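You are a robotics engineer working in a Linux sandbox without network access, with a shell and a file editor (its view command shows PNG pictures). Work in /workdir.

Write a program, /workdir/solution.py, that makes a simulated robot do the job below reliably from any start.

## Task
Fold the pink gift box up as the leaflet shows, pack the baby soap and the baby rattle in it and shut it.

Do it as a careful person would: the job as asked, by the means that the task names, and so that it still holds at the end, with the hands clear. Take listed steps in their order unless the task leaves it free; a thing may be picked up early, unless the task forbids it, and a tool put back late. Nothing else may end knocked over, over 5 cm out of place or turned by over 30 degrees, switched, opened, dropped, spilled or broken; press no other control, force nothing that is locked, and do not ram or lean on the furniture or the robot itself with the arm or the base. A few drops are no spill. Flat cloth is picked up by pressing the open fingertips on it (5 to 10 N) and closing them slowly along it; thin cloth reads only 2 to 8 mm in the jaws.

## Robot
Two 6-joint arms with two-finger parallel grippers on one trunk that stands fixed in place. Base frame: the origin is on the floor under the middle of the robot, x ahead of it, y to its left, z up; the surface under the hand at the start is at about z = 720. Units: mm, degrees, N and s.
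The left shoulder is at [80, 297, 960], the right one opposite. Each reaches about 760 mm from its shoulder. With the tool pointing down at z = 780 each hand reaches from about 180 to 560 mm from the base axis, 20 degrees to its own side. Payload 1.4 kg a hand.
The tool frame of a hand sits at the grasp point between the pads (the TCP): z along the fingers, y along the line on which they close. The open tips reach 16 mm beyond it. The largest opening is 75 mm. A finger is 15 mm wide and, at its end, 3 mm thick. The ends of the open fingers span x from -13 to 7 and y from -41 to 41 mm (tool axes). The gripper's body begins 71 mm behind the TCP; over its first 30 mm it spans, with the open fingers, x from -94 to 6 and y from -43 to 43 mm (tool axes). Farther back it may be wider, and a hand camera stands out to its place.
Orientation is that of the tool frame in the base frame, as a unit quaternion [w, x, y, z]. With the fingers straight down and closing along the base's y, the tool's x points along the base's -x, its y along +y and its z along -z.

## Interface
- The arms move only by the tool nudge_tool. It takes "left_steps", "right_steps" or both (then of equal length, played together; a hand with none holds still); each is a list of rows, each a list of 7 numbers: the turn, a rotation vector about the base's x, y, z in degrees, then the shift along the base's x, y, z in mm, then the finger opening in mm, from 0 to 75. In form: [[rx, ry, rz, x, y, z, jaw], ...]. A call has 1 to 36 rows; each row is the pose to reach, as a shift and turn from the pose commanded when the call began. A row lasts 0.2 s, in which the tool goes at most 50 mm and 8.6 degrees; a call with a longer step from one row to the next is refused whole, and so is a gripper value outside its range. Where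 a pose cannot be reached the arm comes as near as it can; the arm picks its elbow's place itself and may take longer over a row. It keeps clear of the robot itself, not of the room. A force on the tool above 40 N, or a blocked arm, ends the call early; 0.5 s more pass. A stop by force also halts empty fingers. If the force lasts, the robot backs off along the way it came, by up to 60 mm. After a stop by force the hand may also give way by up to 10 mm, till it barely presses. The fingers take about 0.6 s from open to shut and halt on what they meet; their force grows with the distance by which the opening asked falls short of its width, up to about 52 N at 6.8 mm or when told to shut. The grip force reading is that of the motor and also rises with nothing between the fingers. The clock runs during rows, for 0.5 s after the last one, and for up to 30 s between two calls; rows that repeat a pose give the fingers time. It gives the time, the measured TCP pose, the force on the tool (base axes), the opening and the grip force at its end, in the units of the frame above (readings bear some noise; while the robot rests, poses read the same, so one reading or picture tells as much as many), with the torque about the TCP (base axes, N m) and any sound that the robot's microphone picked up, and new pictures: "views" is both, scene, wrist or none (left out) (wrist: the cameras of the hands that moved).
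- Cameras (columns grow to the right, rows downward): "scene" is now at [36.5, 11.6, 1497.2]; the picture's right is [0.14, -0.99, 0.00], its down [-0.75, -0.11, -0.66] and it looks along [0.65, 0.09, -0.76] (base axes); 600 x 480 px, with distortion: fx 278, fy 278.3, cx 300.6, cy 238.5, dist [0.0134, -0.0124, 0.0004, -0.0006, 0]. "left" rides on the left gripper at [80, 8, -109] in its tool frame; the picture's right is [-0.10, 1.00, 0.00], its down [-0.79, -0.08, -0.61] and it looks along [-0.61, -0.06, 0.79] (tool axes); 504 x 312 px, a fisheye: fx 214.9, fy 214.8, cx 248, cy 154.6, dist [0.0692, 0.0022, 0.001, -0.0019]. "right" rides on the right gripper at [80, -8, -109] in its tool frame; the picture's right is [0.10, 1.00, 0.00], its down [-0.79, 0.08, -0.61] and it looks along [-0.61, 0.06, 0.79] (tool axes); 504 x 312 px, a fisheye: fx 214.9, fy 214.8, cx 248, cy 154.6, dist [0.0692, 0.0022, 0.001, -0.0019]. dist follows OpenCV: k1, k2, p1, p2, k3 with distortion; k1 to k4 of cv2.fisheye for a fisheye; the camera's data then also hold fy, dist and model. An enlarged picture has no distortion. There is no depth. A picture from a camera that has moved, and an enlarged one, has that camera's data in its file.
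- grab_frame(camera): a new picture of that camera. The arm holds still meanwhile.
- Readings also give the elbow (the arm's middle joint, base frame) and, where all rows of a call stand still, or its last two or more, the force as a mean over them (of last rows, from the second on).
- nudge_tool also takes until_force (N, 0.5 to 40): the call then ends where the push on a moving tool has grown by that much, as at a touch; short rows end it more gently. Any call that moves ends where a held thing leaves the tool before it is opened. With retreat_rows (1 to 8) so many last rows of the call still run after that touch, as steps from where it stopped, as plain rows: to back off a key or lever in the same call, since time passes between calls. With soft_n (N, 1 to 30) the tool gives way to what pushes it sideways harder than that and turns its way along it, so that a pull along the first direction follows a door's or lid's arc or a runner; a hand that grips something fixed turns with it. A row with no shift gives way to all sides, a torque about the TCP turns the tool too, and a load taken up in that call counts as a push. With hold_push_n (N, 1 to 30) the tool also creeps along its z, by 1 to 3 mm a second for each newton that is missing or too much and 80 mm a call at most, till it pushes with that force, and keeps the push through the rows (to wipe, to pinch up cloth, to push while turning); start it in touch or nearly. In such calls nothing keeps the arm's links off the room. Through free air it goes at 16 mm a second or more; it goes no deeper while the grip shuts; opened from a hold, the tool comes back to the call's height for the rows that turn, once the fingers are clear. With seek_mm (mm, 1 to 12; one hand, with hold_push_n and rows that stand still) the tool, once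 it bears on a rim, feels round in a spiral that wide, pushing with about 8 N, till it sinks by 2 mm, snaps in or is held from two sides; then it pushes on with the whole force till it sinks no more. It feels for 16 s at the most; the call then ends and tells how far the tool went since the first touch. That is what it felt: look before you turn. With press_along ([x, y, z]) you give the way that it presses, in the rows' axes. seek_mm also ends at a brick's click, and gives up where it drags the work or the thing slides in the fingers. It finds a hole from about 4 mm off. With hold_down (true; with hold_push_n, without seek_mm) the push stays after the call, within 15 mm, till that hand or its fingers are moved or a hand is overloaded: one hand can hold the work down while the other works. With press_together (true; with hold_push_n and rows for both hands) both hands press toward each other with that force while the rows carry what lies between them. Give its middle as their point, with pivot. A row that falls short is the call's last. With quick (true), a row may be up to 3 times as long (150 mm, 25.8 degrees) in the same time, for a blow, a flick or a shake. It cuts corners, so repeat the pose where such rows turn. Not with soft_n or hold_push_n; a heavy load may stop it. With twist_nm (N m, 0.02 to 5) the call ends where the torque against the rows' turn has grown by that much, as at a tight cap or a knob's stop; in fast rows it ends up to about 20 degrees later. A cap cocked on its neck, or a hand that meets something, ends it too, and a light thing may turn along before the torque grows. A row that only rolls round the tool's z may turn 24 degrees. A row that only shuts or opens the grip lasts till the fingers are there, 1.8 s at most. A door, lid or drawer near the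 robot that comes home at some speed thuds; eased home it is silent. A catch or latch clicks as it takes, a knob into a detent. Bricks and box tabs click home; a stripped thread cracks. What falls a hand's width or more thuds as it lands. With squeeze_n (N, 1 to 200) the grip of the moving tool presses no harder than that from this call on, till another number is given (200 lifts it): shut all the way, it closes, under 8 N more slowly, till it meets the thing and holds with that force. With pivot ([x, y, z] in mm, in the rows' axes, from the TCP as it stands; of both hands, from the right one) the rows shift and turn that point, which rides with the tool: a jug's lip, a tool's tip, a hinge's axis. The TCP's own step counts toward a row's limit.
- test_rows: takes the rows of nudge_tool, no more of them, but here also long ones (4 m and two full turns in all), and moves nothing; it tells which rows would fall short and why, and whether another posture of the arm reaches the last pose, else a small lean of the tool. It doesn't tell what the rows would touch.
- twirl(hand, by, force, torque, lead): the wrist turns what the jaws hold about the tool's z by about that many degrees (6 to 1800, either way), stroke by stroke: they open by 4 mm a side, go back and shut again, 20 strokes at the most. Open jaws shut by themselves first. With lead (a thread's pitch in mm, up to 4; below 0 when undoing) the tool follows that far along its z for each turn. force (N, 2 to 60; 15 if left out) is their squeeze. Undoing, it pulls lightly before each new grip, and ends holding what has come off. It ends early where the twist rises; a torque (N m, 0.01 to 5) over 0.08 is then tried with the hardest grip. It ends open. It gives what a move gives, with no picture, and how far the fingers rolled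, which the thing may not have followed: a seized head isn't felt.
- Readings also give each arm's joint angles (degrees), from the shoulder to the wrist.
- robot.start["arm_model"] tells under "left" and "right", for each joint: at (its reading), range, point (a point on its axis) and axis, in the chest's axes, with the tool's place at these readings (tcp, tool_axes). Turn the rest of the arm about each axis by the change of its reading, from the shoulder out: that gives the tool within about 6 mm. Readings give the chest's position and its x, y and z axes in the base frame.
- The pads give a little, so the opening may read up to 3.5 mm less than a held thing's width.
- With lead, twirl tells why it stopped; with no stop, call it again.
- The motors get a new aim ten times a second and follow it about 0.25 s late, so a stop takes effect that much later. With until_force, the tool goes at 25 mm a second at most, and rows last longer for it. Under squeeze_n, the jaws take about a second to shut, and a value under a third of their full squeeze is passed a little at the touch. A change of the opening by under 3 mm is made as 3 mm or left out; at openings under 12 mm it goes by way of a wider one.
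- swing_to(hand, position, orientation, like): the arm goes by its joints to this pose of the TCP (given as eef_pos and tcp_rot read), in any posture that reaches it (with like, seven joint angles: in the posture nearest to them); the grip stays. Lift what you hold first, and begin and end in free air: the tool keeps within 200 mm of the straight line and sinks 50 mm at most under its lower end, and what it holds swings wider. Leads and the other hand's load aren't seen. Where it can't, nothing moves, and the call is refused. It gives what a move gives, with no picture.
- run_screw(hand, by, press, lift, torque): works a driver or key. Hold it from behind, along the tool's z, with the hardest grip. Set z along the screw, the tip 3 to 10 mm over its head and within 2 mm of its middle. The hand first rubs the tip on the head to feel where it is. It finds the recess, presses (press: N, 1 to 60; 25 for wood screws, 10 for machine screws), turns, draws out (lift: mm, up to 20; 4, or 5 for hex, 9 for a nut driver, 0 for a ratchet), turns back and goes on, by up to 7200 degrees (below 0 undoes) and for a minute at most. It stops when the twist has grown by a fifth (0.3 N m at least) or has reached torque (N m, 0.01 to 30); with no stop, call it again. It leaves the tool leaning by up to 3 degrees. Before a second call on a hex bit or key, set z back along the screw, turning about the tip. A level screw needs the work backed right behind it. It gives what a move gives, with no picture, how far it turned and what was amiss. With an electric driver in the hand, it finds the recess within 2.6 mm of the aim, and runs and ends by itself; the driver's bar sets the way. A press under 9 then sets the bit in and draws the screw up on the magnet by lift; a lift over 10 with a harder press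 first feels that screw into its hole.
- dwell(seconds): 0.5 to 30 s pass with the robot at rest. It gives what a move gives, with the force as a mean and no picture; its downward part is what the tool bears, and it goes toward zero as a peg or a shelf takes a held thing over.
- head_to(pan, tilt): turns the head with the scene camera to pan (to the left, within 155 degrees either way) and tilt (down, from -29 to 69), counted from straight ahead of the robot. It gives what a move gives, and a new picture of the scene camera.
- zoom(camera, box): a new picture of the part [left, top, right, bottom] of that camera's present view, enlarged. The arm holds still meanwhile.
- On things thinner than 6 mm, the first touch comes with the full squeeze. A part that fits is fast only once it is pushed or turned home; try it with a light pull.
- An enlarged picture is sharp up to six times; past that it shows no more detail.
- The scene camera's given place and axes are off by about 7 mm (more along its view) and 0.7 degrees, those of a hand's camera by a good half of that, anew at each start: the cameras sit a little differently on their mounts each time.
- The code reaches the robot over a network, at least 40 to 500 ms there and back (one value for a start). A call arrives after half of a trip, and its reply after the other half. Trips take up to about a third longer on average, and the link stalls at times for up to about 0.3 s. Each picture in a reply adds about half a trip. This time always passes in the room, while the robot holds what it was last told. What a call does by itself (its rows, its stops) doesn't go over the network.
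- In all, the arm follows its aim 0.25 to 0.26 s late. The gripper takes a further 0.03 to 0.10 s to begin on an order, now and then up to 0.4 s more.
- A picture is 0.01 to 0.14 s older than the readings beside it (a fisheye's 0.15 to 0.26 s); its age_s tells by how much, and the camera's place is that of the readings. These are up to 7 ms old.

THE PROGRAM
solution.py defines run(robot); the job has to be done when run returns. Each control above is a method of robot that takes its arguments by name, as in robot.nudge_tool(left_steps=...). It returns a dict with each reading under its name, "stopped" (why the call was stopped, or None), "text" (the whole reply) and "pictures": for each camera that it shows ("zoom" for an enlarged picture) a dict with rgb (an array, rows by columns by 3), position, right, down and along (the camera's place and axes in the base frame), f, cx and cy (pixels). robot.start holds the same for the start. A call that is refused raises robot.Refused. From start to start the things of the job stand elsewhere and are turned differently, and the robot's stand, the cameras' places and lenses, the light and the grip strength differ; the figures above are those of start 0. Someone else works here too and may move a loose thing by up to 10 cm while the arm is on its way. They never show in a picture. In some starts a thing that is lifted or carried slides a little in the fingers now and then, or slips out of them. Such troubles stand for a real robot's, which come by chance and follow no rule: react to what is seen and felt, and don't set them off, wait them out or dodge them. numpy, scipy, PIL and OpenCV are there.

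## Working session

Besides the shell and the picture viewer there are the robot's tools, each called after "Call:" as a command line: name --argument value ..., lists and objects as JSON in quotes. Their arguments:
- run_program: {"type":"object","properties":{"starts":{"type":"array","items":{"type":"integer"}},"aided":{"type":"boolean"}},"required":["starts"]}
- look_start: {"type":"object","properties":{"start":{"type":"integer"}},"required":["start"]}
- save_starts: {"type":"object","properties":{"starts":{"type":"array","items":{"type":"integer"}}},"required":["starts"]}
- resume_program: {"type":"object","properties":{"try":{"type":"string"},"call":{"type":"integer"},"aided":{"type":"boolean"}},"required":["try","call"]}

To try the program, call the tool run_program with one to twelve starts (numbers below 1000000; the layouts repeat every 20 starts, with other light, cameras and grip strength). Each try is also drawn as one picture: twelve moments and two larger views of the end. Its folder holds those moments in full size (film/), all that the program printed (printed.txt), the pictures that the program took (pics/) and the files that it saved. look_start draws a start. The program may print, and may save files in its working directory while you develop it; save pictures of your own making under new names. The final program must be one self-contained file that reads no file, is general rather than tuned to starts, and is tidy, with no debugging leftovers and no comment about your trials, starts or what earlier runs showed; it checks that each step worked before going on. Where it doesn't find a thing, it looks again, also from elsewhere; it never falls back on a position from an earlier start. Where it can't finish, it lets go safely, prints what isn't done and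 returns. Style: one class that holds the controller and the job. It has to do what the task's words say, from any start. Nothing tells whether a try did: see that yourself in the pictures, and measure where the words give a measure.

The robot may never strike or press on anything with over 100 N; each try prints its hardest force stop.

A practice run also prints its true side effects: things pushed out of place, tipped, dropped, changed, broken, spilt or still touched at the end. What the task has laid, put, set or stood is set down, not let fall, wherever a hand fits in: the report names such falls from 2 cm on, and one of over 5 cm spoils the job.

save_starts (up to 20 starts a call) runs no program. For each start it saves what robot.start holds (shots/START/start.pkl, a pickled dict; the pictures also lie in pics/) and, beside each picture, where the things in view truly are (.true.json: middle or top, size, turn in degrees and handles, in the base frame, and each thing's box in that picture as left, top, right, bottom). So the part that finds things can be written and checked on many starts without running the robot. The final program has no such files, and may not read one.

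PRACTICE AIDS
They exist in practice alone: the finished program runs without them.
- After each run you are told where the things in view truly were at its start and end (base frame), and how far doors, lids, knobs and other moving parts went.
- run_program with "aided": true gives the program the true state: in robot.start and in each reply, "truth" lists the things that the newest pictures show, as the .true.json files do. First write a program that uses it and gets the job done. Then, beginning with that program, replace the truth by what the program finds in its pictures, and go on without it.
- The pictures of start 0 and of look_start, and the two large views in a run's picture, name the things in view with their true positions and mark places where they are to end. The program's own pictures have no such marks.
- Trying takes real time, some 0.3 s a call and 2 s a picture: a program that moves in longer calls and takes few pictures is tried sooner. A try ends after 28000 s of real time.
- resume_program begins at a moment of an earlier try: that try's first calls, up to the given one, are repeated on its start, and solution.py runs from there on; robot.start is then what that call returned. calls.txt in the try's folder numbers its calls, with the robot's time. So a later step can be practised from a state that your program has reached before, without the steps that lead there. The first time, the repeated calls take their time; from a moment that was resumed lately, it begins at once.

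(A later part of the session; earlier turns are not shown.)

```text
Trouble in the step "pack the things": the baby rattle is not to be seen
Not done: pack the things; shut the lid

start 155: the program ran to its end; ended at 1574 s after 862 calls; force stops 0; side effects: none; picture: runs/073_start155/film.png
truly, at the start (base frame, mm): pink gift box middle [365.0, 31.0, 721.0], turned -155.0 degrees; baby soap middle [562.0, 244.0, 729.0], turned -156.0 degrees; pink gift box inside top [365.0, 30.0, 723.0], turned -155.0 degrees; baby rattle middle [603.0, -325.0, 729.0], turned 7.0 degrees; pink gift box right lid wing middle [352.0, -179.0, 721.0], turned to 0.0 degrees (shut 90.0, open 0.0); cabinet top panel middle [334.0, -765.0, 740.0], turned -94.0 degrees; pink gift box inner wall middle [299.0, 169.0, 721.0], turned to -0.0 degrees (shut 90.0, open 0.0); pink gift box lid flap middle [479.0, -208.0, 721.0], turned to 0.0 degrees (shut 90.0, open 0.0); pink gift box wall top middle [312.0, 143.0, 721.0], turned to -0.0 degrees (shut 90.0, open 0.0); pink gift box left front ear middle [427.0, 164.0, 721.0], turned to -0.0 degrees (shut 90.0, open 0.0); pink gift box right back ear middle [303.0, -101.0, 721.0], turned to 0.0 degrees (shut 90.0, open 0.0); screwdriver middle [680.0, -419.0, 731.0], turned 84.0 degrees; pink gift box front wall middle [325.0, 116.0, 721.0], turned to -0.0 degrees (shut 90.0, open 0.0); pink gift box lid middle [443.0, -132.0, 721.0], turned to -0.0 degrees (shut 90.0, open 0.0)
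truly, at the end (base frame, mm): pink gift box middle [374.0, 41.0, 721.0], turned 180.0 degrees; pink gift box wall top middle [374.0, 105.0, 775.0], turned to 90.3 degrees (shut 90.0, open 0.0); pink gift box right front ear middle [317.0, 105.0, 748.0], turned to 89.6 degrees (shut 90.0, open 0.0); pink gift box front wall middle [374.0, 108.0, 748.0], turned to 89.5 degrees (shut 90.0, open 0.0); pink gift box inner wall middle [374.0, 101.0, 748.0], turned to 88.9 degrees (shut 90.0, open 0.0); pink gift box lid flap middle [374.0, 96.0, 749.0], turned to 85.9 degrees (shut 90.0, open 0.0); cabinet top panel middle [334.0, -765.0, 740.0], turned -94.0 degrees; screwdriver middle [680.0, -419.0, 731.0], turned 84.0 degrees; pink gift box right side middle [287.0, 42.0, 748.0], turned to 90.9 degrees (shut 90.0, open 0.0); pink gift box right lid wing middle [292.0, 37.0, 753.0], turned to 91.1 degrees (shut 90.0, open 0.0); pink gift box lid middle [374.0, 34.0, 773.0], turned to 93.9 degrees (shut 90.0, open 0.0); pink gift box right back ear middle [316.0, -22.0, 748.0], turned to 89.5 degrees (shut 90.0, open 0.0); pink gift box back wall middle [373.0, -27.0, 748.0], turned to 87.7 degrees (shut 90.0, open 0.0)
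truly, parts that move: pink gift box right lid wing turns from 90 (shut) to 0 (open) degrees: 0 at the start, 0 to 156.7 on the way, 91.1 at the end; pink gift box inner wall turns from 90 (shut) to 0 (open) degrees: -0 at the start, -0 to 110.7 on the way, 88.9 at the end; pink gift box lid flap turns from 90 (shut) to 0 (open) degrees: 0 at the start, 0 to 112.1 on the way, 85.9 at the end; pink gift box wall top turns from 90 (shut) to 0 (open) degrees: -0 at the start, -0.1 to 97 on the way, 90.3 at the end; pink gift box left front ear turns from 90 (shut) to 0 (open) degrees: -0 at the start, -67.7 to 157.7 on the way, 89.6 at the end; pink gift box right back ear turns from 90 (shut) to 0 (open) degrees: 0 at the start, -68.9 to 160.5 on the way, 89.5 at the end; pink gift box front wall turns from 90 (shut) to 0 (open) degrees: -0 at the start, -0.1 to 90.6 on the way, 89.5 at the end; pink gift box lid turns from 90 (shut) to 0 (open) degrees: -0 at the start, -0.1 to 93.9 on the way, 93.9 at the end
The box is folded, packed and shut.

start 156: the program ran to its end; ended at 1535 s after 813 calls; force stops 1, the hardest at 40 N; side effects: none; picture: runs/073_start156/film.png
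truly, at the start (base frame, mm): pink gift box middle [306.0, 33.0, 721.0], turned 162.0 degrees; baby soap middle [462.0, 365.0, 729.0], turned -127.0 degrees; pink gift box inside top [305.0, 31.0, 723.0], turned 162.0 degrees; baby rattle middle [489.0, -197.0, 729.0], turned 134.0 degrees; pink gift box inner wall middle [354.0, 177.0, 721.0], turned to -0.0 degrees (shut 90.0, open 0.0); pink gift box wall top middle [345.0, 150.0, 721.0], turned to -0.0 degrees (shut 90.0, open 0.0); pink gift box front wall middle [335.0, 121.0, 721.0], turned to -0.0 degrees (shut 90.0, open 0.0); pink gift box right front ear middle [228.0, 156.0, 721.0], turned to -0.0 degrees (shut 90.0, open 0.0); pink gift box lid flap middle [222.0, -218.0, 721.0], turned to 0.0 degrees (shut 90.0, open 0.0); pink gift box left front ear middle [442.0, 85.0, 721.0], turned to -0.0 degrees (shut 90.0, open 0.0); pink gift box right side middle [198.0, 68.0, 721.0], turned to -0.0 degrees (shut 90.0, open 0.0); cabinet top panel middle [284.0, -715.0, 740.0], turned -94.0 degrees; pink gift box left lid wing middle [344.0, -174.0, 721.0], turned to 0.0 degrees (shut 90.0, open 0.0); pink gift box left side middle [413.0, -3.0, 721.0], turned to -0.0 degrees (shut 90.0, open 0.0); pink gift box lid middle [248.0, -139.0, 721.0], turned to -0.0 degrees (shut 90.0, open 0.0); screwdriver middle [630.0, -369.0, 731.0], turned 84.0 degrees
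truly, at the end (base frame, mm): pink gift box middle [369.0, 44.0, 721.0], turned -180.0 degrees; cabinet top panel middle [284.0, -715.0, 740.0], turned -94.0 degrees; screwdriver middle [630.0, -369.0, 731.0], turned 84.0 degrees; pink gift box wall top middle [369.0, 107.0, 775.0], turned to 88.7 degrees (shut 90.0, open 0.0); pink gift box right front ear middle [312.0, 107.0, 748.0], turned to 89.6 degrees (shut 90.0, open 0.0); pink gift box front wall middle [369.0, 110.0, 748.0], turned to 89.5 degrees (shut 90.0, open 0.0); pink gift box inner wall middle [369.0, 103.0, 749.0], turned to 90.5 degrees (shut 90.0, open 0.0); pink gift box lid flap middle [369.0, 99.0, 750.0], turned to 86.3 degrees (shut 90.0, open 0.0); pink gift box right side middle [283.0, 43.0, 748.0], turned to 90.3 degrees (shut 90.0, open 0.0); pink gift box right lid wing middle [287.0, 39.0, 754.0], turned to 89.8 degrees (shut 90.0, open 0.0); pink gift box lid middle [369.0, 36.0, 773.0], turned to 93.4 degrees (shut 90.0, open 0.0); screwdriver middle [668.0, 551.0, 733.0], turned 42.0 degrees; pink gift box right back ear middle [312.0, -20.0, 748.0], turned to 89.5 degrees (shut 90.0, open 0.0); pink gift box back wall middle [369.0, -24.0, 748.0], turned to 87.7 degrees (shut 90.0, open 0.0)
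truly, parts that move: pink gift box inner wall turns from 90 (shut) to 0 (open) degrees: -0 at the start, -0 to 110.2 on the way, 90.5 at the end; pink gift box wall top turns from 90 (shut) to 0 (open) degrees: -0 at the start, -0.1 to 89.1 on the way, 88.7 at the end; pink gift box front wall turns from 90 (shut) to 0 (open) degrees: -0 at the start, -0.1 to 90.6 on the way, 89.5 at the end; pink gift box right front ear turns from 90 (shut) to 0 (open) degrees: -0 at the start, -55.3 to 171.3 on the way, 89.6 at the end; pink gift box lid flap turns from 90 (shut) to 0 (open) degrees: 0 at the start, 0 to 111.9 on the way, 86.3 at the end; pink gift box left front ear turns from 90 (shut) to 0 (open) degrees: -0 at the start, -68.1 to 161.2 on the way, 89.6 at the end; pink gift box right side turns from 90 (shut) to 0 (open) degrees: -0 at the start, -0 to 154 on the way, 90.3 at the end; pink gift box left lid wing turns from 90 (shut) to 0 (open) degrees: 0 at the start, 0 to 162.5 on the way, 93.8 at the end
Trouble in the step "fold the wings and the flap": stopped in row 10 (right hand): the force on the tool passed its limit at 40 N (the readings are from after the stop); the commanded pose is now the measured one
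The box is folded, packed and shut.

start 157: the program ran to its end; ended at 1494 s after 852 calls; force stops 1, the hardest at 40 N; side effects: none; picture: runs/073_start157/film.png
truly, at the start (base frame, mm): pink gift box middle [393.0, 119.0, 721.0], turned 165.0 degrees; baby soap middle [528.0, 335.0, 729.0], turned -124.0 degrees; pink gift box inside top [393.0, 117.0, 723.0], turned 165.0 degrees; baby rattle middle [525.0, -255.0, 729.0], turned -16.0 degrees; pink gift box right front ear middle [309.0, 238.0, 721.0], turned to -0.0 degrees (shut 90.0, open 0.0); cabinet top panel middle [334.0, -715.0, 740.0], turned -94.0 degrees; pink gift box lid flap middle [324.0, -137.0, 721.0], turned to 0.0 degrees (shut 90.0, open 0.0); pink gift box inner wall middle [434.0, 266.0, 721.0], turned to -0.0 degrees (shut 90.0, open 0.0); pink gift box wall top middle [426.0, 237.0, 721.0], turned to -0.0 degrees (shut 90.0, open 0.0); screwdriver middle [680.0, -369.0, 731.0], turned 84.0 degrees; pink gift box front wall middle [418.0, 209.0, 721.0], turned to -0.0 degrees (shut 90.0, open 0.0); pink gift box right side middle [284.0, 148.0, 721.0], turned to -0.0 degrees (shut 90.0, open 0.0)
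truly, at the end (base frame, mm): pink gift box middle [376.0, 43.0, 721.0], turned 178.0 degrees; cabinet top panel middle [334.0, -715.0, 740.0], turned -94.0 degrees; pink gift box wall top middle [378.0, 106.0, 774.0], turned to 90.6 degrees (shut 90.0, open 0.0); pink gift box front wall middle [378.0, 109.0, 748.0], turned to 89.5 degrees (shut 90.0, open 0.0); pink gift box inner wall middle [378.0, 102.0, 748.0], turned to 88.7 degrees (shut 90.0, open 0.0); pink gift box lid flap middle [378.0, 98.0, 749.0], turned to 85.8 degrees (shut 90.0, open 0.0); screwdriver middle [680.0, -369.0, 731.0], turned 84.0 degrees; pink gift box right side middle [290.0, 45.0, 748.0], turned to 90.0 degrees (shut 90.0, open 0.0); pink gift box right lid wing middle [295.0, 40.0, 753.0], turned to 91.6 degrees (shut 90.0, open 0.0); pink gift box lid middle [376.0, 36.0, 773.0], turned to 94.0 degrees (shut 90.0, open 0.0); pink gift box right back ear middle [317.0, -19.0, 748.0], turned to 89.5 degrees (shut 90.0, open 0.0); pink gift box back wall middle [374.0, -25.0, 748.0], turned to 87.7 degrees (shut 90.0, open 0.0)
truly, parts that move: pink gift box right front ear turns from 90 (shut) to 0 (open) degrees: -0 at the start, -48 to 171.7 on the way, 89.6 at the end; pink gift box lid flap turns from 90 (shut) to 0 (open) degrees: 0 at the start, 0 to 111.7 on the way, 85.8 at the end; pink gift box inner wall turns from 90 (shut) to 0 (open) degrees: -0 at the start, -0 to 109.8 on the way, 88.7 at the end; pink gift box wall top turns from 90 (shut) to 0 (open) degrees: -0 at the start, -0.1 to 97 on the way, 90.6 at the end; pink gift box front wall turns from 90 (shut) to 0 (open) degrees: -0 at the start, -0.1 to 90.6 on the way, 89.5 at the end; pink gift box right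 side turns from 90 (shut) to 0 (open) degrees: -0 at the start, -0 to 151.7 on the way, 90 at the end; pink gift box left front ear turns from 90 (shut) to 0 (open) degrees: -0 at the start, -74.2 to 163.7 on the way, 89.6 at the end; pink gift box right back ear turns from 90 (shut) to 0 (open) degrees: 0 at the start, -48 to 171.5 on the way, 89.5 at the end
Trouble in the step "fold up the sides": stopped in row 11 (left hand): the force on the tool passed its limit at 40 N (the readings are from after the stop); the commanded pose is now the measured one
The box is folded, packed and shut.

start 158: the program ran to its end; ended at 1452 s after 811 calls; force stops 0; side effects: none; picture: runs/073_start158/film.png
truly, at the start (base frame, mm): pink gift box middle [348.0, -11.0, 721.0], turned 142.0 degrees; baby soap middle [473.0, 218.0, 729.0], turned -17.0 degrees; pink gift box inside top [347.0, -12.0, 723.0], turned 142.0 degrees; baby rattle middle [481.0, -349.0, 729.0], turned -93.0 degrees; pink gift box right front ear middle [316.0, 132.0, 721.0], turned to -0.0 degrees (shut 90.0, open 0.0); pink gift box right side middle [259.0, 59.0, 721.0], turned to -0.0 degrees (shut 90.0, open 0.0); pink gift box front wall middle [405.0, 63.0, 721.0], turned to -0.0 degrees (shut 90.0, open 0.0); pink gift box wall top middle [424.0, 86.0, 721.0], turned to -0.0 degrees (shut 90.0, open 0.0); pink gift box inner wall middle [442.0, 110.0, 721.0], turned to -0.0 degrees (shut 90.0, open 0.0); pink gift box right back ear middle [202.0, -14.0, 721.0], turned to 0.0 degrees (shut 90.0, open 0.0); pink gift box back wall middle [291.0, -84.0, 721.0], turned to -0.0 degrees (shut 90.0, open 0.0); pink gift box left front ear middle [494.0, -7.0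, 721.0], turned to -0.0 degrees (shut 90.0, open 0.0); pink gift box left side middle [437.0, -80.0, 721.0], turned to -0.0 degrees (shut 90.0, open 0.0); screwdriver middle [580.0, -519.0, 731.0], turned 84.0 degrees; pink gift box right lid wing middle [155.0, -94.0, 721.0], turned to 0.0 degrees (shut 90.0, open 0.0); pink gift box left back ear middle [380.0, -153.0, 721.0], turned to 0.0 degrees (shut 90.0, open 0.0)
truly, at the end (base frame, mm): pink gift box middle [380.0, 37.0, 721.0], turned -180.0 degrees; screwdriver middle [580.0, -519.0, 731.0], turned 84.0 degrees; screwdriver middle [618.0, 401.0, 733.0], turned 42.0 degrees; pink gift box wall top middle [379.0, 101.0, 774.0], turned to 92.1 degrees (shut 90.0, open 0.0); pink gift box front wall middle [379.0, 104.0, 748.0], turned to 89.5 degrees (shut 90.0, open 0.0); pink gift box inner wall middle [379.0, 97.0, 748.0], turned to 87.2 degrees (shut 90.0, open 0.0); pink gift box lid flap middle [379.0, 92.0, 751.0], turned to 86.5 degrees (shut 90.0, open 0.0); loose right pink cabinet door middle [592.0, 677.0, 855.0], turned 132.0 degrees; pink gift box right side middle [294.0, 37.0, 748.0], turned to 91.0 degrees (shut 90.0, open 0.0); pink gift box right lid wing middle [298.0, 32.0, 754.0], turned to 90.1 degrees (shut 90.0, open 0.0); pink gift box lid middle [380.0, 30.0, 774.0], turned to 93.2 degrees (shut 90.0, open 0.0); pink gift box right back ear middle [323.0, -27.0, 747.0], turned to 89.5 degrees (shut 90.0, open 0.0); pink gift box back wall middle [380.0, -30.0, 748.0], turned to 87.7 degrees (shut 90.0, open 0.0)
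truly, parts that move: pink gift box right front ear turns from 90 (shut) to 0 (open) degrees: -0 at the start, -74.4 to 172 on the way, 89.6 at the end; pink gift box right side turns from 90 (shut) to 0 (open) degrees: -0 at the start, -0 to 159.7 on the way, 91 at the end; pink gift box front wall turns from 90 (shut) to 0 (open) degrees: -0 at the start, -0.1 to 90.6 on the way, 89.5 at the end; pink gift box wall top turns from 90 (shut) to 0 (open) degrees: -0 at the start, -0.1 to 98 on the way, 92.1 at the end; pink gift box inner wall turns from 90 (shut) to 0 (open) degrees: -0 at the start, -0 to 110.6 on the way, 87.2 at the end; pink gift box right back ear turns from 90 (shut) to 0 (open) degrees: 0 at the start, -74.4 to 166.7 on the way, 89.5 at the end; pink gift box back wall turns from 90 (shut) to 0 (open) degrees: -0 at the start, -3.5 to 90.5 on the way, 87.7 at the end; pink gift box left front ear turns from 90 (shut) to 0 (open) degrees: -0 at the start, -72.7 to 164 on the way, 89.6 at the end
The box is folded, packed and shut.

start 159: the program ran to its end; ended at 1579 s after 803 calls; force stops 0; side effects: none; picture: runs/073_start159/film.png
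truly, at the start (base frame, mm): pink gift box middle [283.0, -50.0, 721.0], turned -154.0 degrees; baby soap middle [483.0, 104.0, 729.0], turned -37.0 degrees; pink gift box inside top [284.0, -52.0, 723.0], turned -154.0 degrees; baby rattle middle [494.0, -437.0, 729.0], turned 141.0 degrees; right pink door pivot pin middle [408.0, 599.0, 866.0], slid to -0.0 (shut 0.0, open 8.0); pink gift box right lid wing middle [274.0, -261.0, 721.0], turned to 0.0 degrees (shut 90.0, open 0.0); loose right pink cabinet door middle [592.0, 627.0, 855.0], turned 132.0 degrees; screwdriver middle [618.0, 351.0, 733.0], turned 42.0 degrees; pink gift box lid flap middle [401.0, -288.0, 721.0], turned to 0.0 degrees (shut 90.0, open 0.0); pink gift box left front ear middle [344.0, 83.0, 721.0], turned to -0.0 degrees (shut 90.0, open 0.0); screwdriver middle [580.0, -569.0, 731.0], turned 84.0 degrees; pink gift box inner wall middle [216.0, 86.0, 721.0], turned to -0.0 degrees (shut 90.0, open 0.0); pink gift box right back ear middle [223.0, -183.0, 721.0], turned to 0.0 degrees (shut 90.0, open 0.0); pink gift box lid middle [364.0, -213.0, 721.0], turned to -0.0 degrees (shut 90.0, open 0.0); pink gift box wall top middle [229.0, 60.0, 721.0], turned to -0.0 degrees (shut 90.0, open 0.0)
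truly, at the end (base frame, mm): pink gift box middle [378.0, 38.0, 721.0], turned -180.0 degrees; screwdriver middle [580.0, -569.0, 731.0], turned 84.0 degrees; loose right pink cabinet door middle [592.0, 627.0, 855.0], turned 132.0 degrees; pink gift box wall top middle [378.0, 101.0, 775.0], turned to 89.1 degrees (shut 90.0, open 0.0); screwdriver middle [618.0, 351.0, 733.0], turned 42.0 degrees; pink gift box front wall middle [378.0, 105.0, 748.0], turned to 89.5 degrees (shut 90.0, open 0.0); pink gift box inner wall middle [378.0, 97.0, 748.0], turned to 90.1 degrees (shut 90.0, open 0.0); pink gift box lid flap middle [378.0, 93.0, 749.0], turned to 85.9 degrees (shut 90.0, open 0.0); gift box leaflet middle [682.0, -293.0, 853.0], turned -85.0 degrees; pink gift box right side middle [292.0, 37.0, 748.0], turned to 91.3 degrees (shut 90.0, open 0.0); pink gift box right lid wing middle [297.0, 33.0, 753.0], turned to 91.1 degrees (shut 90.0, open 0.0); pink gift box lid middle [378.0, 31.0, 773.0], turned to 93.9 degrees (shut 90.0, open 0.0); pink gift box right back ear middle [322.0, -26.0, 747.0], turned to 89.5 degrees (shut 90.0, open 0.0); pink gift box back wall middle [379.0, -30.0, 748.0], turned to 87.7 degrees (shut 90.0, open 0.0); loose left teal cabinet door middle [644.0, 610.0, 750.0], turned 117.0 degrees
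truly, parts that move: right pink door pivot pin slides from 0 (shut) to 8 (open) mm: -0 at the start, -0 to -0 on the way, -0 at the end; pink gift box right lid wing turns from 90 (shut) to 0 (open) degrees: 0 at the start, 0 to 156.1 on the way, 91.1 at the end; pink gift box lid flap turns from 90 (shut) to 0 (open) degrees: 0 at the start, 0 to 113.6 on the way, 85.9 at the end; pink gift box left front ear turns from 90 (shut) to 0 (open) degrees: -0 at the start, -68.4 to 158.6 on the way, 89.6 at the end; pink gift box inner wall turns from 90 (shut) to 0 (open) degrees: -0 at the start, -0 to 100.9 on the way, 90.1 at the end; pink gift box right back ear turns from 90 (shut) to 0 (open) degrees: 0 at the start, -58.2 to 169.8 on the way, 89.5 at the end; pink gift box lid turns from 90 (shut) to 0 (open) degrees: -0 at the start, -0.1 to 93.9 on the way, 93.9 at the end; pink gift box wall top turns from 90 (shut) to 0 (open) degrees: -0 at the start, -0.1 to 96.9 on the way, 89.1 at the end
The box is folded, packed and shut.

start 166: the program ran to its end; ended at 1584 s after 809 calls; force stops 0; side effects: none; picture: runs/073_start166/film.png
truly, at the start (base frame, mm): pink gift box middle [310.0, -97.0, 721.0], turned 147.0 degrees; baby soap middle [534.0, 178.0, 729.0], turned -88.0 degrees; pink gift box inside top [309.0, -99.0, 723.0], turned 147.0 degrees; baby rattle middle [501.0, -343.0, 729.0], turned 97.0 degrees; right pink door pivot pin middle [458.0, 650.0, 866.0], slid to -0.0 (shut 0.0, open 8.0); pink gift box left back ear middle [354.0, -236.0, 721.0], turned to 0.0 degrees (shut 90.0, open 0.0); pink gift box left lid wing middle [294.0, -307.0, 721.0], turned to 0.0 degrees (shut 90.0, open 0.0); pink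 gift box left side middle [405.0, -159.0, 721.0], turned to -0.0 degrees (shut 90.0, open 0.0); pink gift box back wall middle [259.0, -175.0, 721.0], turned to -0.0 degrees (shut 90.0, open 0.0); pink gift box lid middle [211.0, -249.0, 721.0], turned to -0.0 degrees (shut 90.0, open 0.0); pink gift box lid flap middle [165.0, -319.0, 721.0], turned to 0.0 degrees (shut 90.0, open 0.0); screwdriver middle [668.0, 401.0, 733.0], turned 42.0 degrees; pink gift box left front ear middle [455.0, -81.0, 721.0], turned to -0.0 degrees (shut 90.0, open 0.0); loose right pink cabinet door middle [642.0, 677.0, 855.0], turned 132.0 degrees; pink gift box right lid wing middle [124.0, -196.0, 721.0], turned to 0.0 degrees (shut 90.0, open 0.0); pink gift box right back ear middle [164.0, -113.0, 721.0], turned to 0.0 degrees (shut 90.0, open 0.0)
truly, at the end (base frame, mm): pink gift box middle [379.0, 41.0, 721.0], turned -179.0 degrees; pink gift box wall top middle [378.0, 104.0, 775.0], turned to 89.0 degrees (shut 90.0, open 0.0); screwdriver middle [630.0, -518.0, 731.0], turned 84.0 degrees; pink gift box front wall middle [378.0, 107.0, 748.0], turned to 89.5 degrees (shut 90.0, open 0.0); pink gift box inner wall middle [378.0, 100.0, 748.0], turned to 90.3 degrees (shut 90.0, open 0.0); pink gift box lid flap middle [378.0, 96.0, 750.0], turned to 86.2 degrees (shut 90.0, open 0.0); screwdriver middle [668.0, 401.0, 733.0], turned 42.0 degrees; pink gift box right side middle [293.0, 39.0, 748.0], turned to 91.2 degrees (shut 90.0, open 0.0); pink gift box right lid wing middle [297.0, 35.0, 753.0], turned to 90.9 degrees (shut 90.0, open 0.0); pink gift box lid middle [379.0, 33.0, 773.0], turned to 93.6 degrees (shut 90.0, open 0.0); loose right pink cabinet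 door middle [642.0, 677.0, 855.0], turned 132.0 degrees; pink gift box right back ear middle [323.0, -24.0, 747.0], turned to 89.5 degrees (shut 90.0, open 0.0); pink gift box back wall middle [380.0, -27.0, 748.0], turned to 87.7 degrees (shut 90.0, open 0.0)
truly, parts that move: right pink door pivot pin slides from 0 (shut) to 8 (open) mm: -0 at the start, -0 to -0 on the way, -0 at the end; pink gift box left back ear turns from 90 (shut) to 0 (open) degrees: 0 at the start, -65.7 to 159.3 on the way, 89.5 at the end; pink gift box left lid wing turns from 90 (shut) to 0 (open) degrees: 0 at the start, 0 to 161.1 on the way, 94.5 at the end; pink gift box left side turns from 90 (shut) to 0 (open) degrees: -0 at the start, -0 to 157.1 on the way, 89.5 at the end; pink gift box back wall turns from 90 (shut) to 0 (open) degrees: -0 at the start, -1.1 to 90.5 on the way, 87.7 at the end; pink gift box lid turns from 90 (shut) to 0 (open) degrees: -0 at the start, -0.1 to 93.6 on the way, 93.6 at the end; pink gift box lid flap turns from 90 (shut) to 0 (open) degrees: 0 at the start, 0 to 113.3 on the way, 86.2 at the end; pink gift box left front ear turns from 90 (shut) to 0 (open) degrees: -0 at the start, -65.8 to 160.6 on the way, 89.6 at the end
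The box is folded, packed and shut.

start 164: the program ran to its end; ended at 1512 s after 845 calls; force stops 0; side effects: none; picture: runs/073_start164/film.png
truly, at the start (base frame, mm): pink gift box middle [277.0, -57.0, 721.0], turned 143.0 degrees; baby soap middle [494.0, 169.0, 729.0], turned 52.0 degrees; pink gift box inside top [276.0, -58.0, 723.0], turned 143.0 degrees; baby rattle middle [413.0, -407.0, 729.0], turned 72.0 degrees; right pink door handle screw middle [441.0, 633.0, 884.0], turned to 0.0 degrees (shut 0.0, open 720.0); right pink door pivot pin middle [408.0, 649.0, 866.0], slid to -0.0 (shut 0.0, open 8.0); pink gift box left back ear middle [312.0, -199.0, 721.0], turned to 0.0 degrees (shut 90.0, open 0.0); pink gift box left lid wing middle [248.0, -265.0, 721.0], turned to 0.0 degrees (shut 90.0, open 0.0); pink gift box left side middle [368.0, -125.0, 721.0], turned to -0.0 degrees (shut 90.0, open 0.0); gift box leaflet middle [626.0, -252.0, 853.0], turned -98.0 degrees; pink gift box lid middle [168.0, -202.0, 721.0], turned to -0.0 degrees (shut 90.0, open 0.0); pink gift box back wall middle [221.0, -132.0, 721.0], turned to -0.0 degrees (shut 90.0, open 0.0); screwdriver middle [618.0, 401.0, 733.0], turned 42.0 degrees; pink gift box lid flap middle [118.0, -269.0, 721.0], turned to 0.0 degrees (shut 90.0, open 0.0); loose right pink cabinet door middle [592.0, 677.0, 855.0], turned 132.0 degrees; pink gift box left front ear middle [423.0, -51.0, 721.0], turned to -0.0 degrees (shut 90.0, open 0.0)
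truly, at the end (base frame, mm): pink gift box middle [381.0, 38.0, 721.0], turned -178.0 degrees; screwdriver middle [580.0, -519.0, 731.0], turned 84.0 degrees; screwdriver middle [618.0, 401.0, 733.0], turned 42.0 degrees; pink gift box wall top middle [379.0, 101.0, 775.0], turned to 89.9 degrees (shut 90.0, open 0.0); pink gift box front wall middle [379.0, 104.0, 748.0], turned to 89.5 degrees (shut 90.0, open 0.0); pink gift box inner wall middle [379.0, 97.0, 748.0], turned to 89.4 degrees (shut 90.0, open 0.0); pink gift box lid flap middle [380.0, 93.0, 749.0], turned to 86.0 degrees (shut 90.0, open 0.0); gift box leaflet middle [626.0, -252.0, 853.0], turned -98.0 degrees; loose right pink cabinet door middle [592.0, 677.0, 855.0], turned 132.0 degrees; pink gift box right side middle [295.0, 35.0, 748.0], turned to 91.4 degrees (shut 90.0, open 0.0); pink gift box right lid wing middle [300.0, 31.0, 753.0], turned to 91.6 degrees (shut 90.0, open 0.0); pink gift box lid middle [381.0, 31.0, 773.0], turned to 93.8 degrees (shut 90.0, open 0.0); pink gift box right back ear middle [327.0, -27.0, 747.0], turned to 89.5 degrees (shut 90.0, open 0.0); pink gift box back wall middle [383.0, -30.0, 748.0], turned to 87.7 degrees (shut 90.0, open 0.0)
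truly, parts that move: right pink door handle screw turns from 0 (shut) to 720 (open) degrees: 0 at the start, 0 to 0 on the way, 0 at the end; right pink door pivot pin slides from 0 (shut) to 8 (open) mm: -0 at the start, -0 to -0 on the way, -0 at the end; pink gift box left back ear turns from 90 (shut) to 0 (open) degrees: 0 at the start, -66.8 to 159.3 on the way, 89.5 at the end; pink gift box left lid wing turns from 90 (shut) to 0 (open) degrees: 0 at the start, 0 to 160.4 on the way, 93.7 at the end; pink gift box left side turns from 90 (shut) to 0 (open) degrees: -0 at the start, -0 to 157.4 on the way, 89.6 at the end; pink gift box lid turns from 90 (shut) to 0 (open) degrees: -0 at the start, -0.1 to 93.8 on the way, 93.8 at the end; pink gift box back wall turns from 90 (shut) to 0 (open) degrees: -0 at the start, -1.2 to 90.5 on the way, 87.7 at the end; pink gift box lid flap turns from 90 (shut) to 0 (open) degrees: 0 at the start, 0 to 111.3 on the way, 86 at the end
The box is folded, packed and shut.

start 161: the program ran to its end; ended at 1480 s after 858 calls; force stops 0; side effects: none; picture: runs/073_start161/film.png
truly, at the start (base frame, mm): pink gift box middle [366.0, -107.0, 721.0], turned 146.0 degrees; baby soap middle [492.0, 147.0, 729.0], turned -176.0 degrees; pink gift box inside top [365.0, -109.0, 723.0], turned 146.0 degrees; baby rattle middle [459.0, -365.0, 729.0], turned -48.0 degrees; pink gift box right front ear middle [324.0, 33.0, 721.0], turned to -0.0 degrees (shut 90.0, open 0.0); pink gift box right side middle [272.0, -44.0, 721.0], turned to -0.0 degrees (shut 90.0, open 0.0); pink gift box right back ear middle [221.0, -121.0, 721.0], turned to 0.0 degrees (shut 90.0, open 0.0); pink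 gift box front wall middle [418.0, -30.0, 721.0], turned to -0.0 degrees (shut 90.0, open 0.0); pink gift box wall top middle [435.0, -5.0, 721.0], turned to -0.0 degrees (shut 90.0, open 0.0); pink gift box inner wall middle [451.0, 19.0, 721.0], turned to -0.0 degrees (shut 90.0, open 0.0); pink gift box back wall middle [314.0, -184.0, 721.0], turned to -0.0 degrees (shut 90.0, open 0.0); pink gift box lid flap middle [218.0, -326.0, 721.0], turned to 0.0 degrees (shut 90.0, open 0.0); pink gift box right lid wing middle [179.0, -203.0, 721.0], turned to 0.0 degrees (shut 90.0, open 0.0); pink gift box left front ear middle [511.0, -94.0, 721.0], turned to -0.0 degrees (shut 90.0, open 0.0); pink gift box left lid wing middle [347.0, -317.0, 721.0], turned to 0.0 degrees (shut 90.0, open 0.0); pink gift box left side middle [460.0, -170.0, 721.0], turned to -0.0 degrees (shut 90.0, open 0.0)
truly, at the end (base frame, mm): pink gift box middle [378.0, 38.0, 721.0], turned -180.0 degrees; pink gift box wall top middle [378.0, 101.0, 774.0], turned to 90.6 degrees (shut 90.0, open 0.0); screwdriver middle [630.0, -519.0, 731.0], turned 84.0 degrees; pink gift box front wall middle [378.0, 105.0, 748.0], turned to 89.5 degrees (shut 90.0, open 0.0); pink gift box inner wall middle [378.0, 98.0, 748.0], turned to 88.6 degrees (shut 90.0, open 0.0); pink gift box lid flap middle [378.0, 93.0, 750.0], turned to 86.3 degrees (shut 90.0, open 0.0); screwdriver middle [668.0, 401.0, 733.0], turned 42.0 degrees; pink gift box right side middle [292.0, 38.0, 748.0], turned to 90.9 degrees (shut 90.0, open 0.0); pink gift box right lid wing middle [296.0, 33.0, 754.0], turned to 91.9 degrees (shut 90.0, open 0.0); pink gift box lid middle [378.0, 31.0, 773.0], turned to 93.5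 degrees (shut 90.0, open 0.0); loose right pink cabinet door middle [642.0, 677.0, 855.0], turned 132.0 degrees; pink gift box right back ear middle [321.0, -26.0, 748.0], turned to 89.5 degrees (shut 90.0, open 0.0); pink gift box back wall middle [378.0, -30.0, 748.0], turned to 87.7 degrees (shut 90.0, open 0.0)
truly, parts that move: pink gift box right front ear turns from 90 (shut) to 0 (open) degrees: -0 at the start, -64.5 to 172 on the way, 89.6 at the end; pink gift box right side turns from 90 (shut) to 0 (open) degrees: -0 at the start, -0 to 156.6 on the way, 90.9 at the end; pink gift box right back ear turns from 90 (shut) to 0 (open) degrees: 0 at the start, -64.5 to 166.6 on the way, 89.5 at the end; pink gift box front wall turns from 90 (shut) to 0 (open) degrees: -0 at the start, -0.1 to 90.6 on the way, 89.5 at the end; pink gift box wall top turns from 90 (shut) to 0 (open) degrees: -0 at the start, -0.1 to 98.2 on the way, 90.6 at the end; pink gift box inner wall turns from 90 (shut) to 0 (open) degrees: -0 at the start, -0 to 110.2 on the way, 88.6 at the end; pink gift box back wall turns from 90 (shut) to 0 (open) degrees: -0 at the start, -1 to 90.5 on the way, 87.7 at the end; pink gift box lid flap turns from 90 (shut) to 0 (open) degrees: 0 at the start, 0 to 112.1 on the way, 86.3 at the end
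The box is folded, packed and shut.

start 167: the program ran to its end; ended at 1634 s after 876 calls; force stops 0; side effects: none; picture: runs/073_start167/film.png
truly, at the start (base frame, mm): pink gift box middle [302.0, 32.0, 721.0], turned -158.0 degrees; baby soap middle [493.0, 285.0, 729.0], turned -11.0 degrees; pink gift box inside top [302.0, 30.0, 723.0], turned -158.0 degrees; baby rattle middle [470.0, -316.0, 729.0], turned -69.0 degrees; pink gift box lid middle [369.0, -136.0, 721.0], turned to -0.0 degrees (shut 90.0, open 0.0); pink gift box lid flap middle [400.0, -214.0, 721.0], turned to 0.0 degrees (shut 90.0, open 0.0); pink gift box right lid wing middle [276.0, -177.0, 721.0], turned to 0.0 degrees (shut 90.0, open 0.0); pink gift box back wall middle [336.0, -55.0, 721.0], turned to -0.0 degrees (shut 90.0, open 0.0); pink gift box left lid wing middle [464.0, -101.0, 721.0], turned to 0.0 degrees (shut 90.0, open 0.0); pink gift box right back ear middle [231.0, -96.0, 721.0], turned to 0.0 degrees (shut 90.0, open 0.0); pink gift box left back ear middle [441.0, -12.0, 721.0], turned to 0.0 degrees (shut 90.0, open 0.0); pink gift box right side middle [197.0, -10.0, 721.0], turned to -0.0 degrees (shut 90.0, open 0.0); pink gift box left side middle [407.0, 74.0, 721.0], turned to -0.0 degrees (shut 90.0, open 0.0); gift box leaflet middle [684.0, -146.0, 853.0], turned -90.0 degrees; pink gift box front wall middle [267.0, 119.0, 721.0], turned to -0.0 degrees (shut 90.0, open 0.0); pink gift box right front ear middle [162.0, 76.0, 721.0], turned to -0.0 degrees (shut 90.0, open 0.0)
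truly, at the end (base frame, mm): pink gift box middle [377.0, 38.0, 721.0], turned 180.0 degrees; screwdriver middle [580.0, -419.0, 731.0], turned 84.0 degrees; pink gift box wall top middle [377.0, 102.0, 774.0], turned to 90.9 degrees (shut 90.0, open 0.0); pink gift box front wall middle [377.0, 105.0, 748.0], turned to 89.5 degrees (shut 90.0, open 0.0); screwdriver middle [618.0, 501.0, 733.0], turned 42.0 degrees; pink gift box inner wall middle [377.0, 98.0, 748.0], turned to 88.4 degrees (shut 90.0, open 0.0); pink gift box lid flap middle [377.0, 93.0, 750.0], turned to 86.2 degrees (shut 90.0, open 0.0); cabinet top panel middle [234.0, -765.0, 740.0], turned -94.0 degrees; pink gift box right side middle [291.0, 39.0, 748.0], turned to 91.1 degrees (shut 90.0, open 0.0); pink gift box right lid wing middle [296.0, 34.0, 753.0], turned to 92.1 degrees (shut 90.0, open 0.0); pink gift box lid middle [377.0, 31.0, 773.0], turned to 93.5 degrees (shut 90.0, open 0.0); pink gift box right back ear middle [320.0, -25.0, 747.0], turned to 89.5 degrees (shut 90.0, open 0.0); pink gift box back wall middle [377.0, -29.0, 748.0], turned to 87.7 degrees (shut 90.0, open 0.0)
truly, parts that move: pink gift box lid turns from 90 (shut) to 0 (open) degrees: -0 at the start, -0.2 to 93.5 on the way, 93.5 at the end; pink gift box lid flap turns from 90 (shut) to 0 (open) degrees: 0 at the start, 0 to 112.9 on the way, 86.2 at the end; pink gift box right lid wing turns from 90 (shut) to 0 (open) degrees: 0 at the start, 0 to 158 on the way, 92.1 at the end; pink gift box back wall turns from 90 (shut) to 0 (open) degrees: -0 at the start, -1.3 to 90.5 on the way, 87.7 at the end; pink gift box left lid wing turns from 90 (shut) to 0 (open) degrees: 0 at the start, 0 to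 163.5 on the way, 95.5 at the end; pink gift box right back ear turns from 90 (shut) to 0 (open) degrees: 0 at the start, -60.1 to 170.9 on the way, 89.5 at the end; pink gift box left back ear turns from 90 (shut) to 0 (open) degrees: 0 at the start, -60.4 to 162.5 on the way, 89.5 at the end; pink gift box right side turns from 90 (shut) to 0 (open) degrees: -0 at the start, -0 to 155.3 on the way, 91.1 at the end
The box is folded, packed and shut.
```

```bash
cd /workdir; cmp solution.py <(cat src/*.py) && echo same; ls runs/073_start154/pics | grep png | sort -n | tail -62 | tr '\n' ' '; echo; sed -n '835,880p' runs/073_start154/calls.txt | tr '\n' ';'
```

```text
same
808_zoom.png 809_right.png 816_zoom.png 817_right.png 829_scene.png 830_zoom.png 832_scene.png 833_zoom.png 834_zoom.png 835_zoom.png 836_zoom.png 840_left.png 860_scene.png 861_zoom.png 862_zoom.png 863_zoom.png 864_zoom.png 868_right.png 885_scene.png 886_zoom.png 887_zoom.png 888_zoom.png 889_zoom.png 890_zoom.png 891_zoom.png 894_right.png 898_right.png 902_left.png 906_left.png 913_scene.png 914_zoom.png 915_zoom.png 916_zoom.png 917_zoom.png 918_zoom.png 919_zoom.png 922_right.png 926_right.png 930_left.png 934_left.png 941_scene.png 942_zoom.png 943_zoom.png 944_zoom.png 945_zoom.png 946_zoom.png 947_zoom.png 950_right.png 954_right.png 958_left.png 962_left.png 969_scene.png 970_zoom.png 971_zoom.png 972_zoom.png 973_zoom.png 974_zoom.png 975_zoom.png 978_right.png 982_right.png 986_left.png 990_left.png 
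835 1384.4 s nudge_tool;836 1386.8 s nudge_tool;837 1387.9 s dwell;838 1388.0 s grab_frame;839 1390.5 s nudge_tool;840 1392.3 s nudge_tool;841 1393.4 s dwell;842 1393.5 s grab_frame;843 1395.2 s nudge_tool;844 1397.6 s nudge_tool;845 1398.7 s dwell;846 1398.8 s grab_frame;847 1401.3 s nudge_tool;848 1402.7 s nudge_tool;849 1404.1 s nudge_tool;850 1405.0 s nudge_tool;851 1405.8 s nudge_tool;852 1406.8 s dwell;853 1406.9 s grab_frame;854 1407.5 s zoom;855 1407.7 s zoom;856 1407.8 s zoom;857 1408.0 s zoom;858 1408.2 s zoom;859 1408.4 s zoom;860 1410.1 s nudge_tool;861 1411.2 s dwell;862 1411.2 s grab_frame;863 1413.0 s nudge_tool;864 1415.4 s nudge_tool;865 1416.4 s dwell;866 1416.5 s grab_frame;867 1419.1 s nudge_tool;868 1420.6 s nudge_tool;869 1421.7 s dwell;870 1421.8 s grab_frame;871 1423.5 s nudge_tool;872 1425.9 s nudge_tool;873 1427.0 s dwell;874 1427.1 s grab_frame;875 1429.6 s nudge_tool;876 1431.0 s nudge_tool;877 1432.4 s nudge_tool;878 1433.2 s nudge_tool;879 1434.0 s nudge_tool;880 1435.0 s dwell;
```

View /workdir/runs/073_start154/film.png

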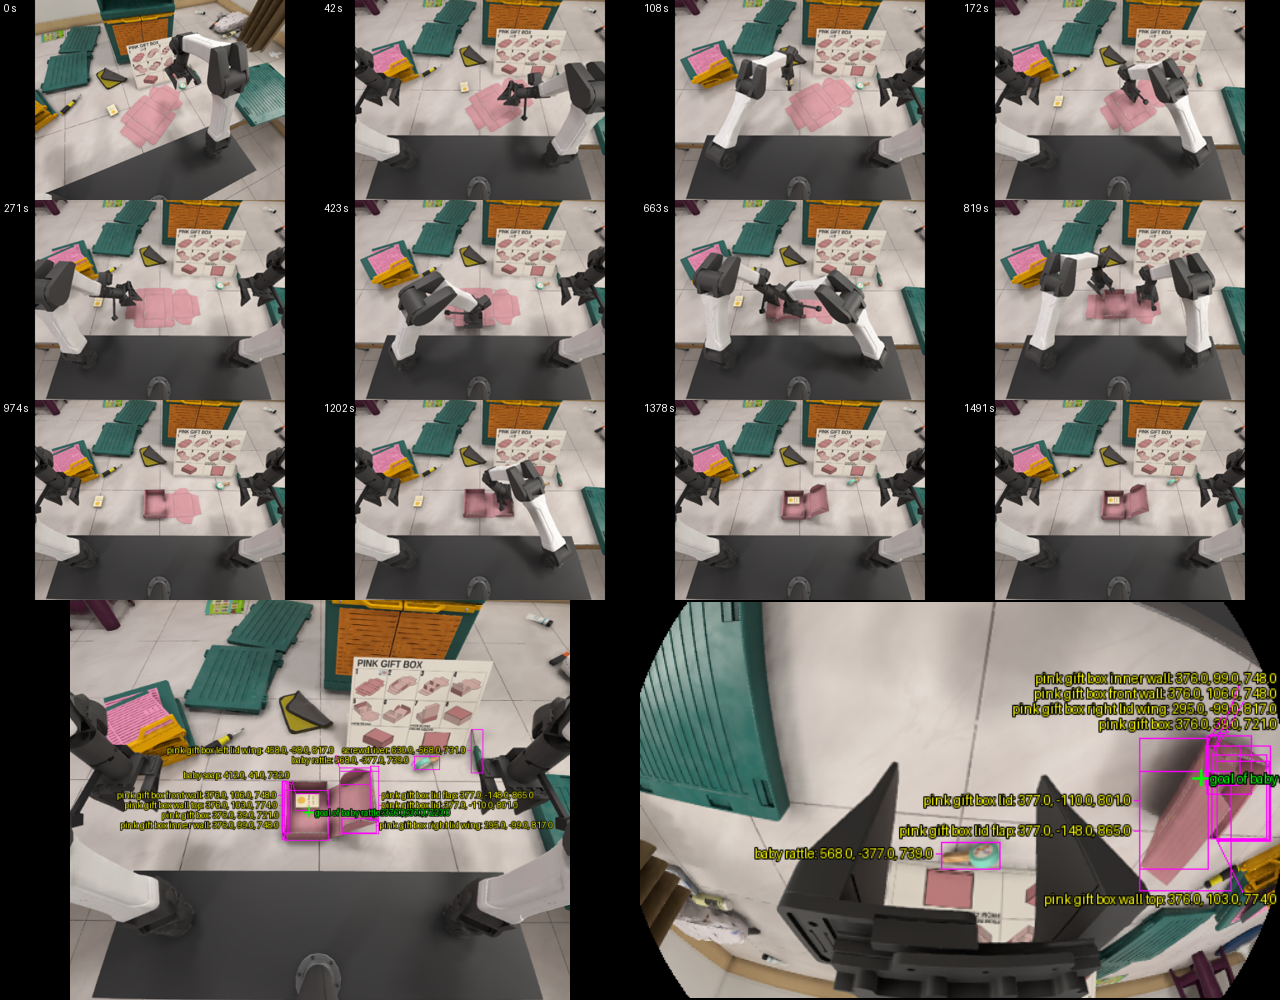

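```bash
cd /workdir && ls && wc -l src/*.py solution.py && ls runs/073_start154 && ls runs/073_start154/pics | tail -40 && tail -30 runs/073_start154/printed.txt
```

```text
__pycache__
b.sh
b2.sh
dev
pics
runs
shots
solution.py
src
start0
   471 src/00_head.py
   200 src/10_motion.py
   273 src/20_sight.py
   371 src/30_fold.py
   192 src/40_pack.py
    88 src/45_shut.py
   189 src/50_job.py
  1784 solution.py
  3568 total
calls.txt
film
film.png
pics
printed.txt
solution.py
943_zoom.json
943_zoom.png
944_zoom.json
944_zoom.png
945_zoom.json
945_zoom.png
946_zoom.json
946_zoom.png
947_zoom.json
947_zoom.png
950_right.json
950_right.png
954_right.json
954_right.png
958_left.json
958_left.png
962_left.json
962_left.png
969_scene.json
969_scene.png
970_zoom.json
970_zoom.png
971_zoom.json
971_zoom.png
972_zoom.json
972_zoom.png
973_zoom.json
973_zoom.png
974_zoom.json
974_zoom.png
975_zoom.json
975_zoom.png
978_right.json
978_right.png
982_right.json
982_right.png
986_left.json
986_left.png
990_left.json
990_left.png
Trouble in the step "make room": the baby soap is not between the fingers
Trouble in the step "make room": stopped in row 2 (left hand): the held thing left the tool; the commanded pose is now the measured one
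Trouble in the step "pack the things": stopped in row 14 (right hand): the held thing left the tool; the commanded pose is now the measured one
Trouble in the step "pack the things": the baby rattle is not to be seen
Trouble in the step "pack the things": the baby rattle is not to be seen
Trouble in the step "pack the things": the baby rattle is not to be seen
Trouble in the step "pack the things": the baby rattle is not to be seen
Not done: pack the things; shut the lid
```

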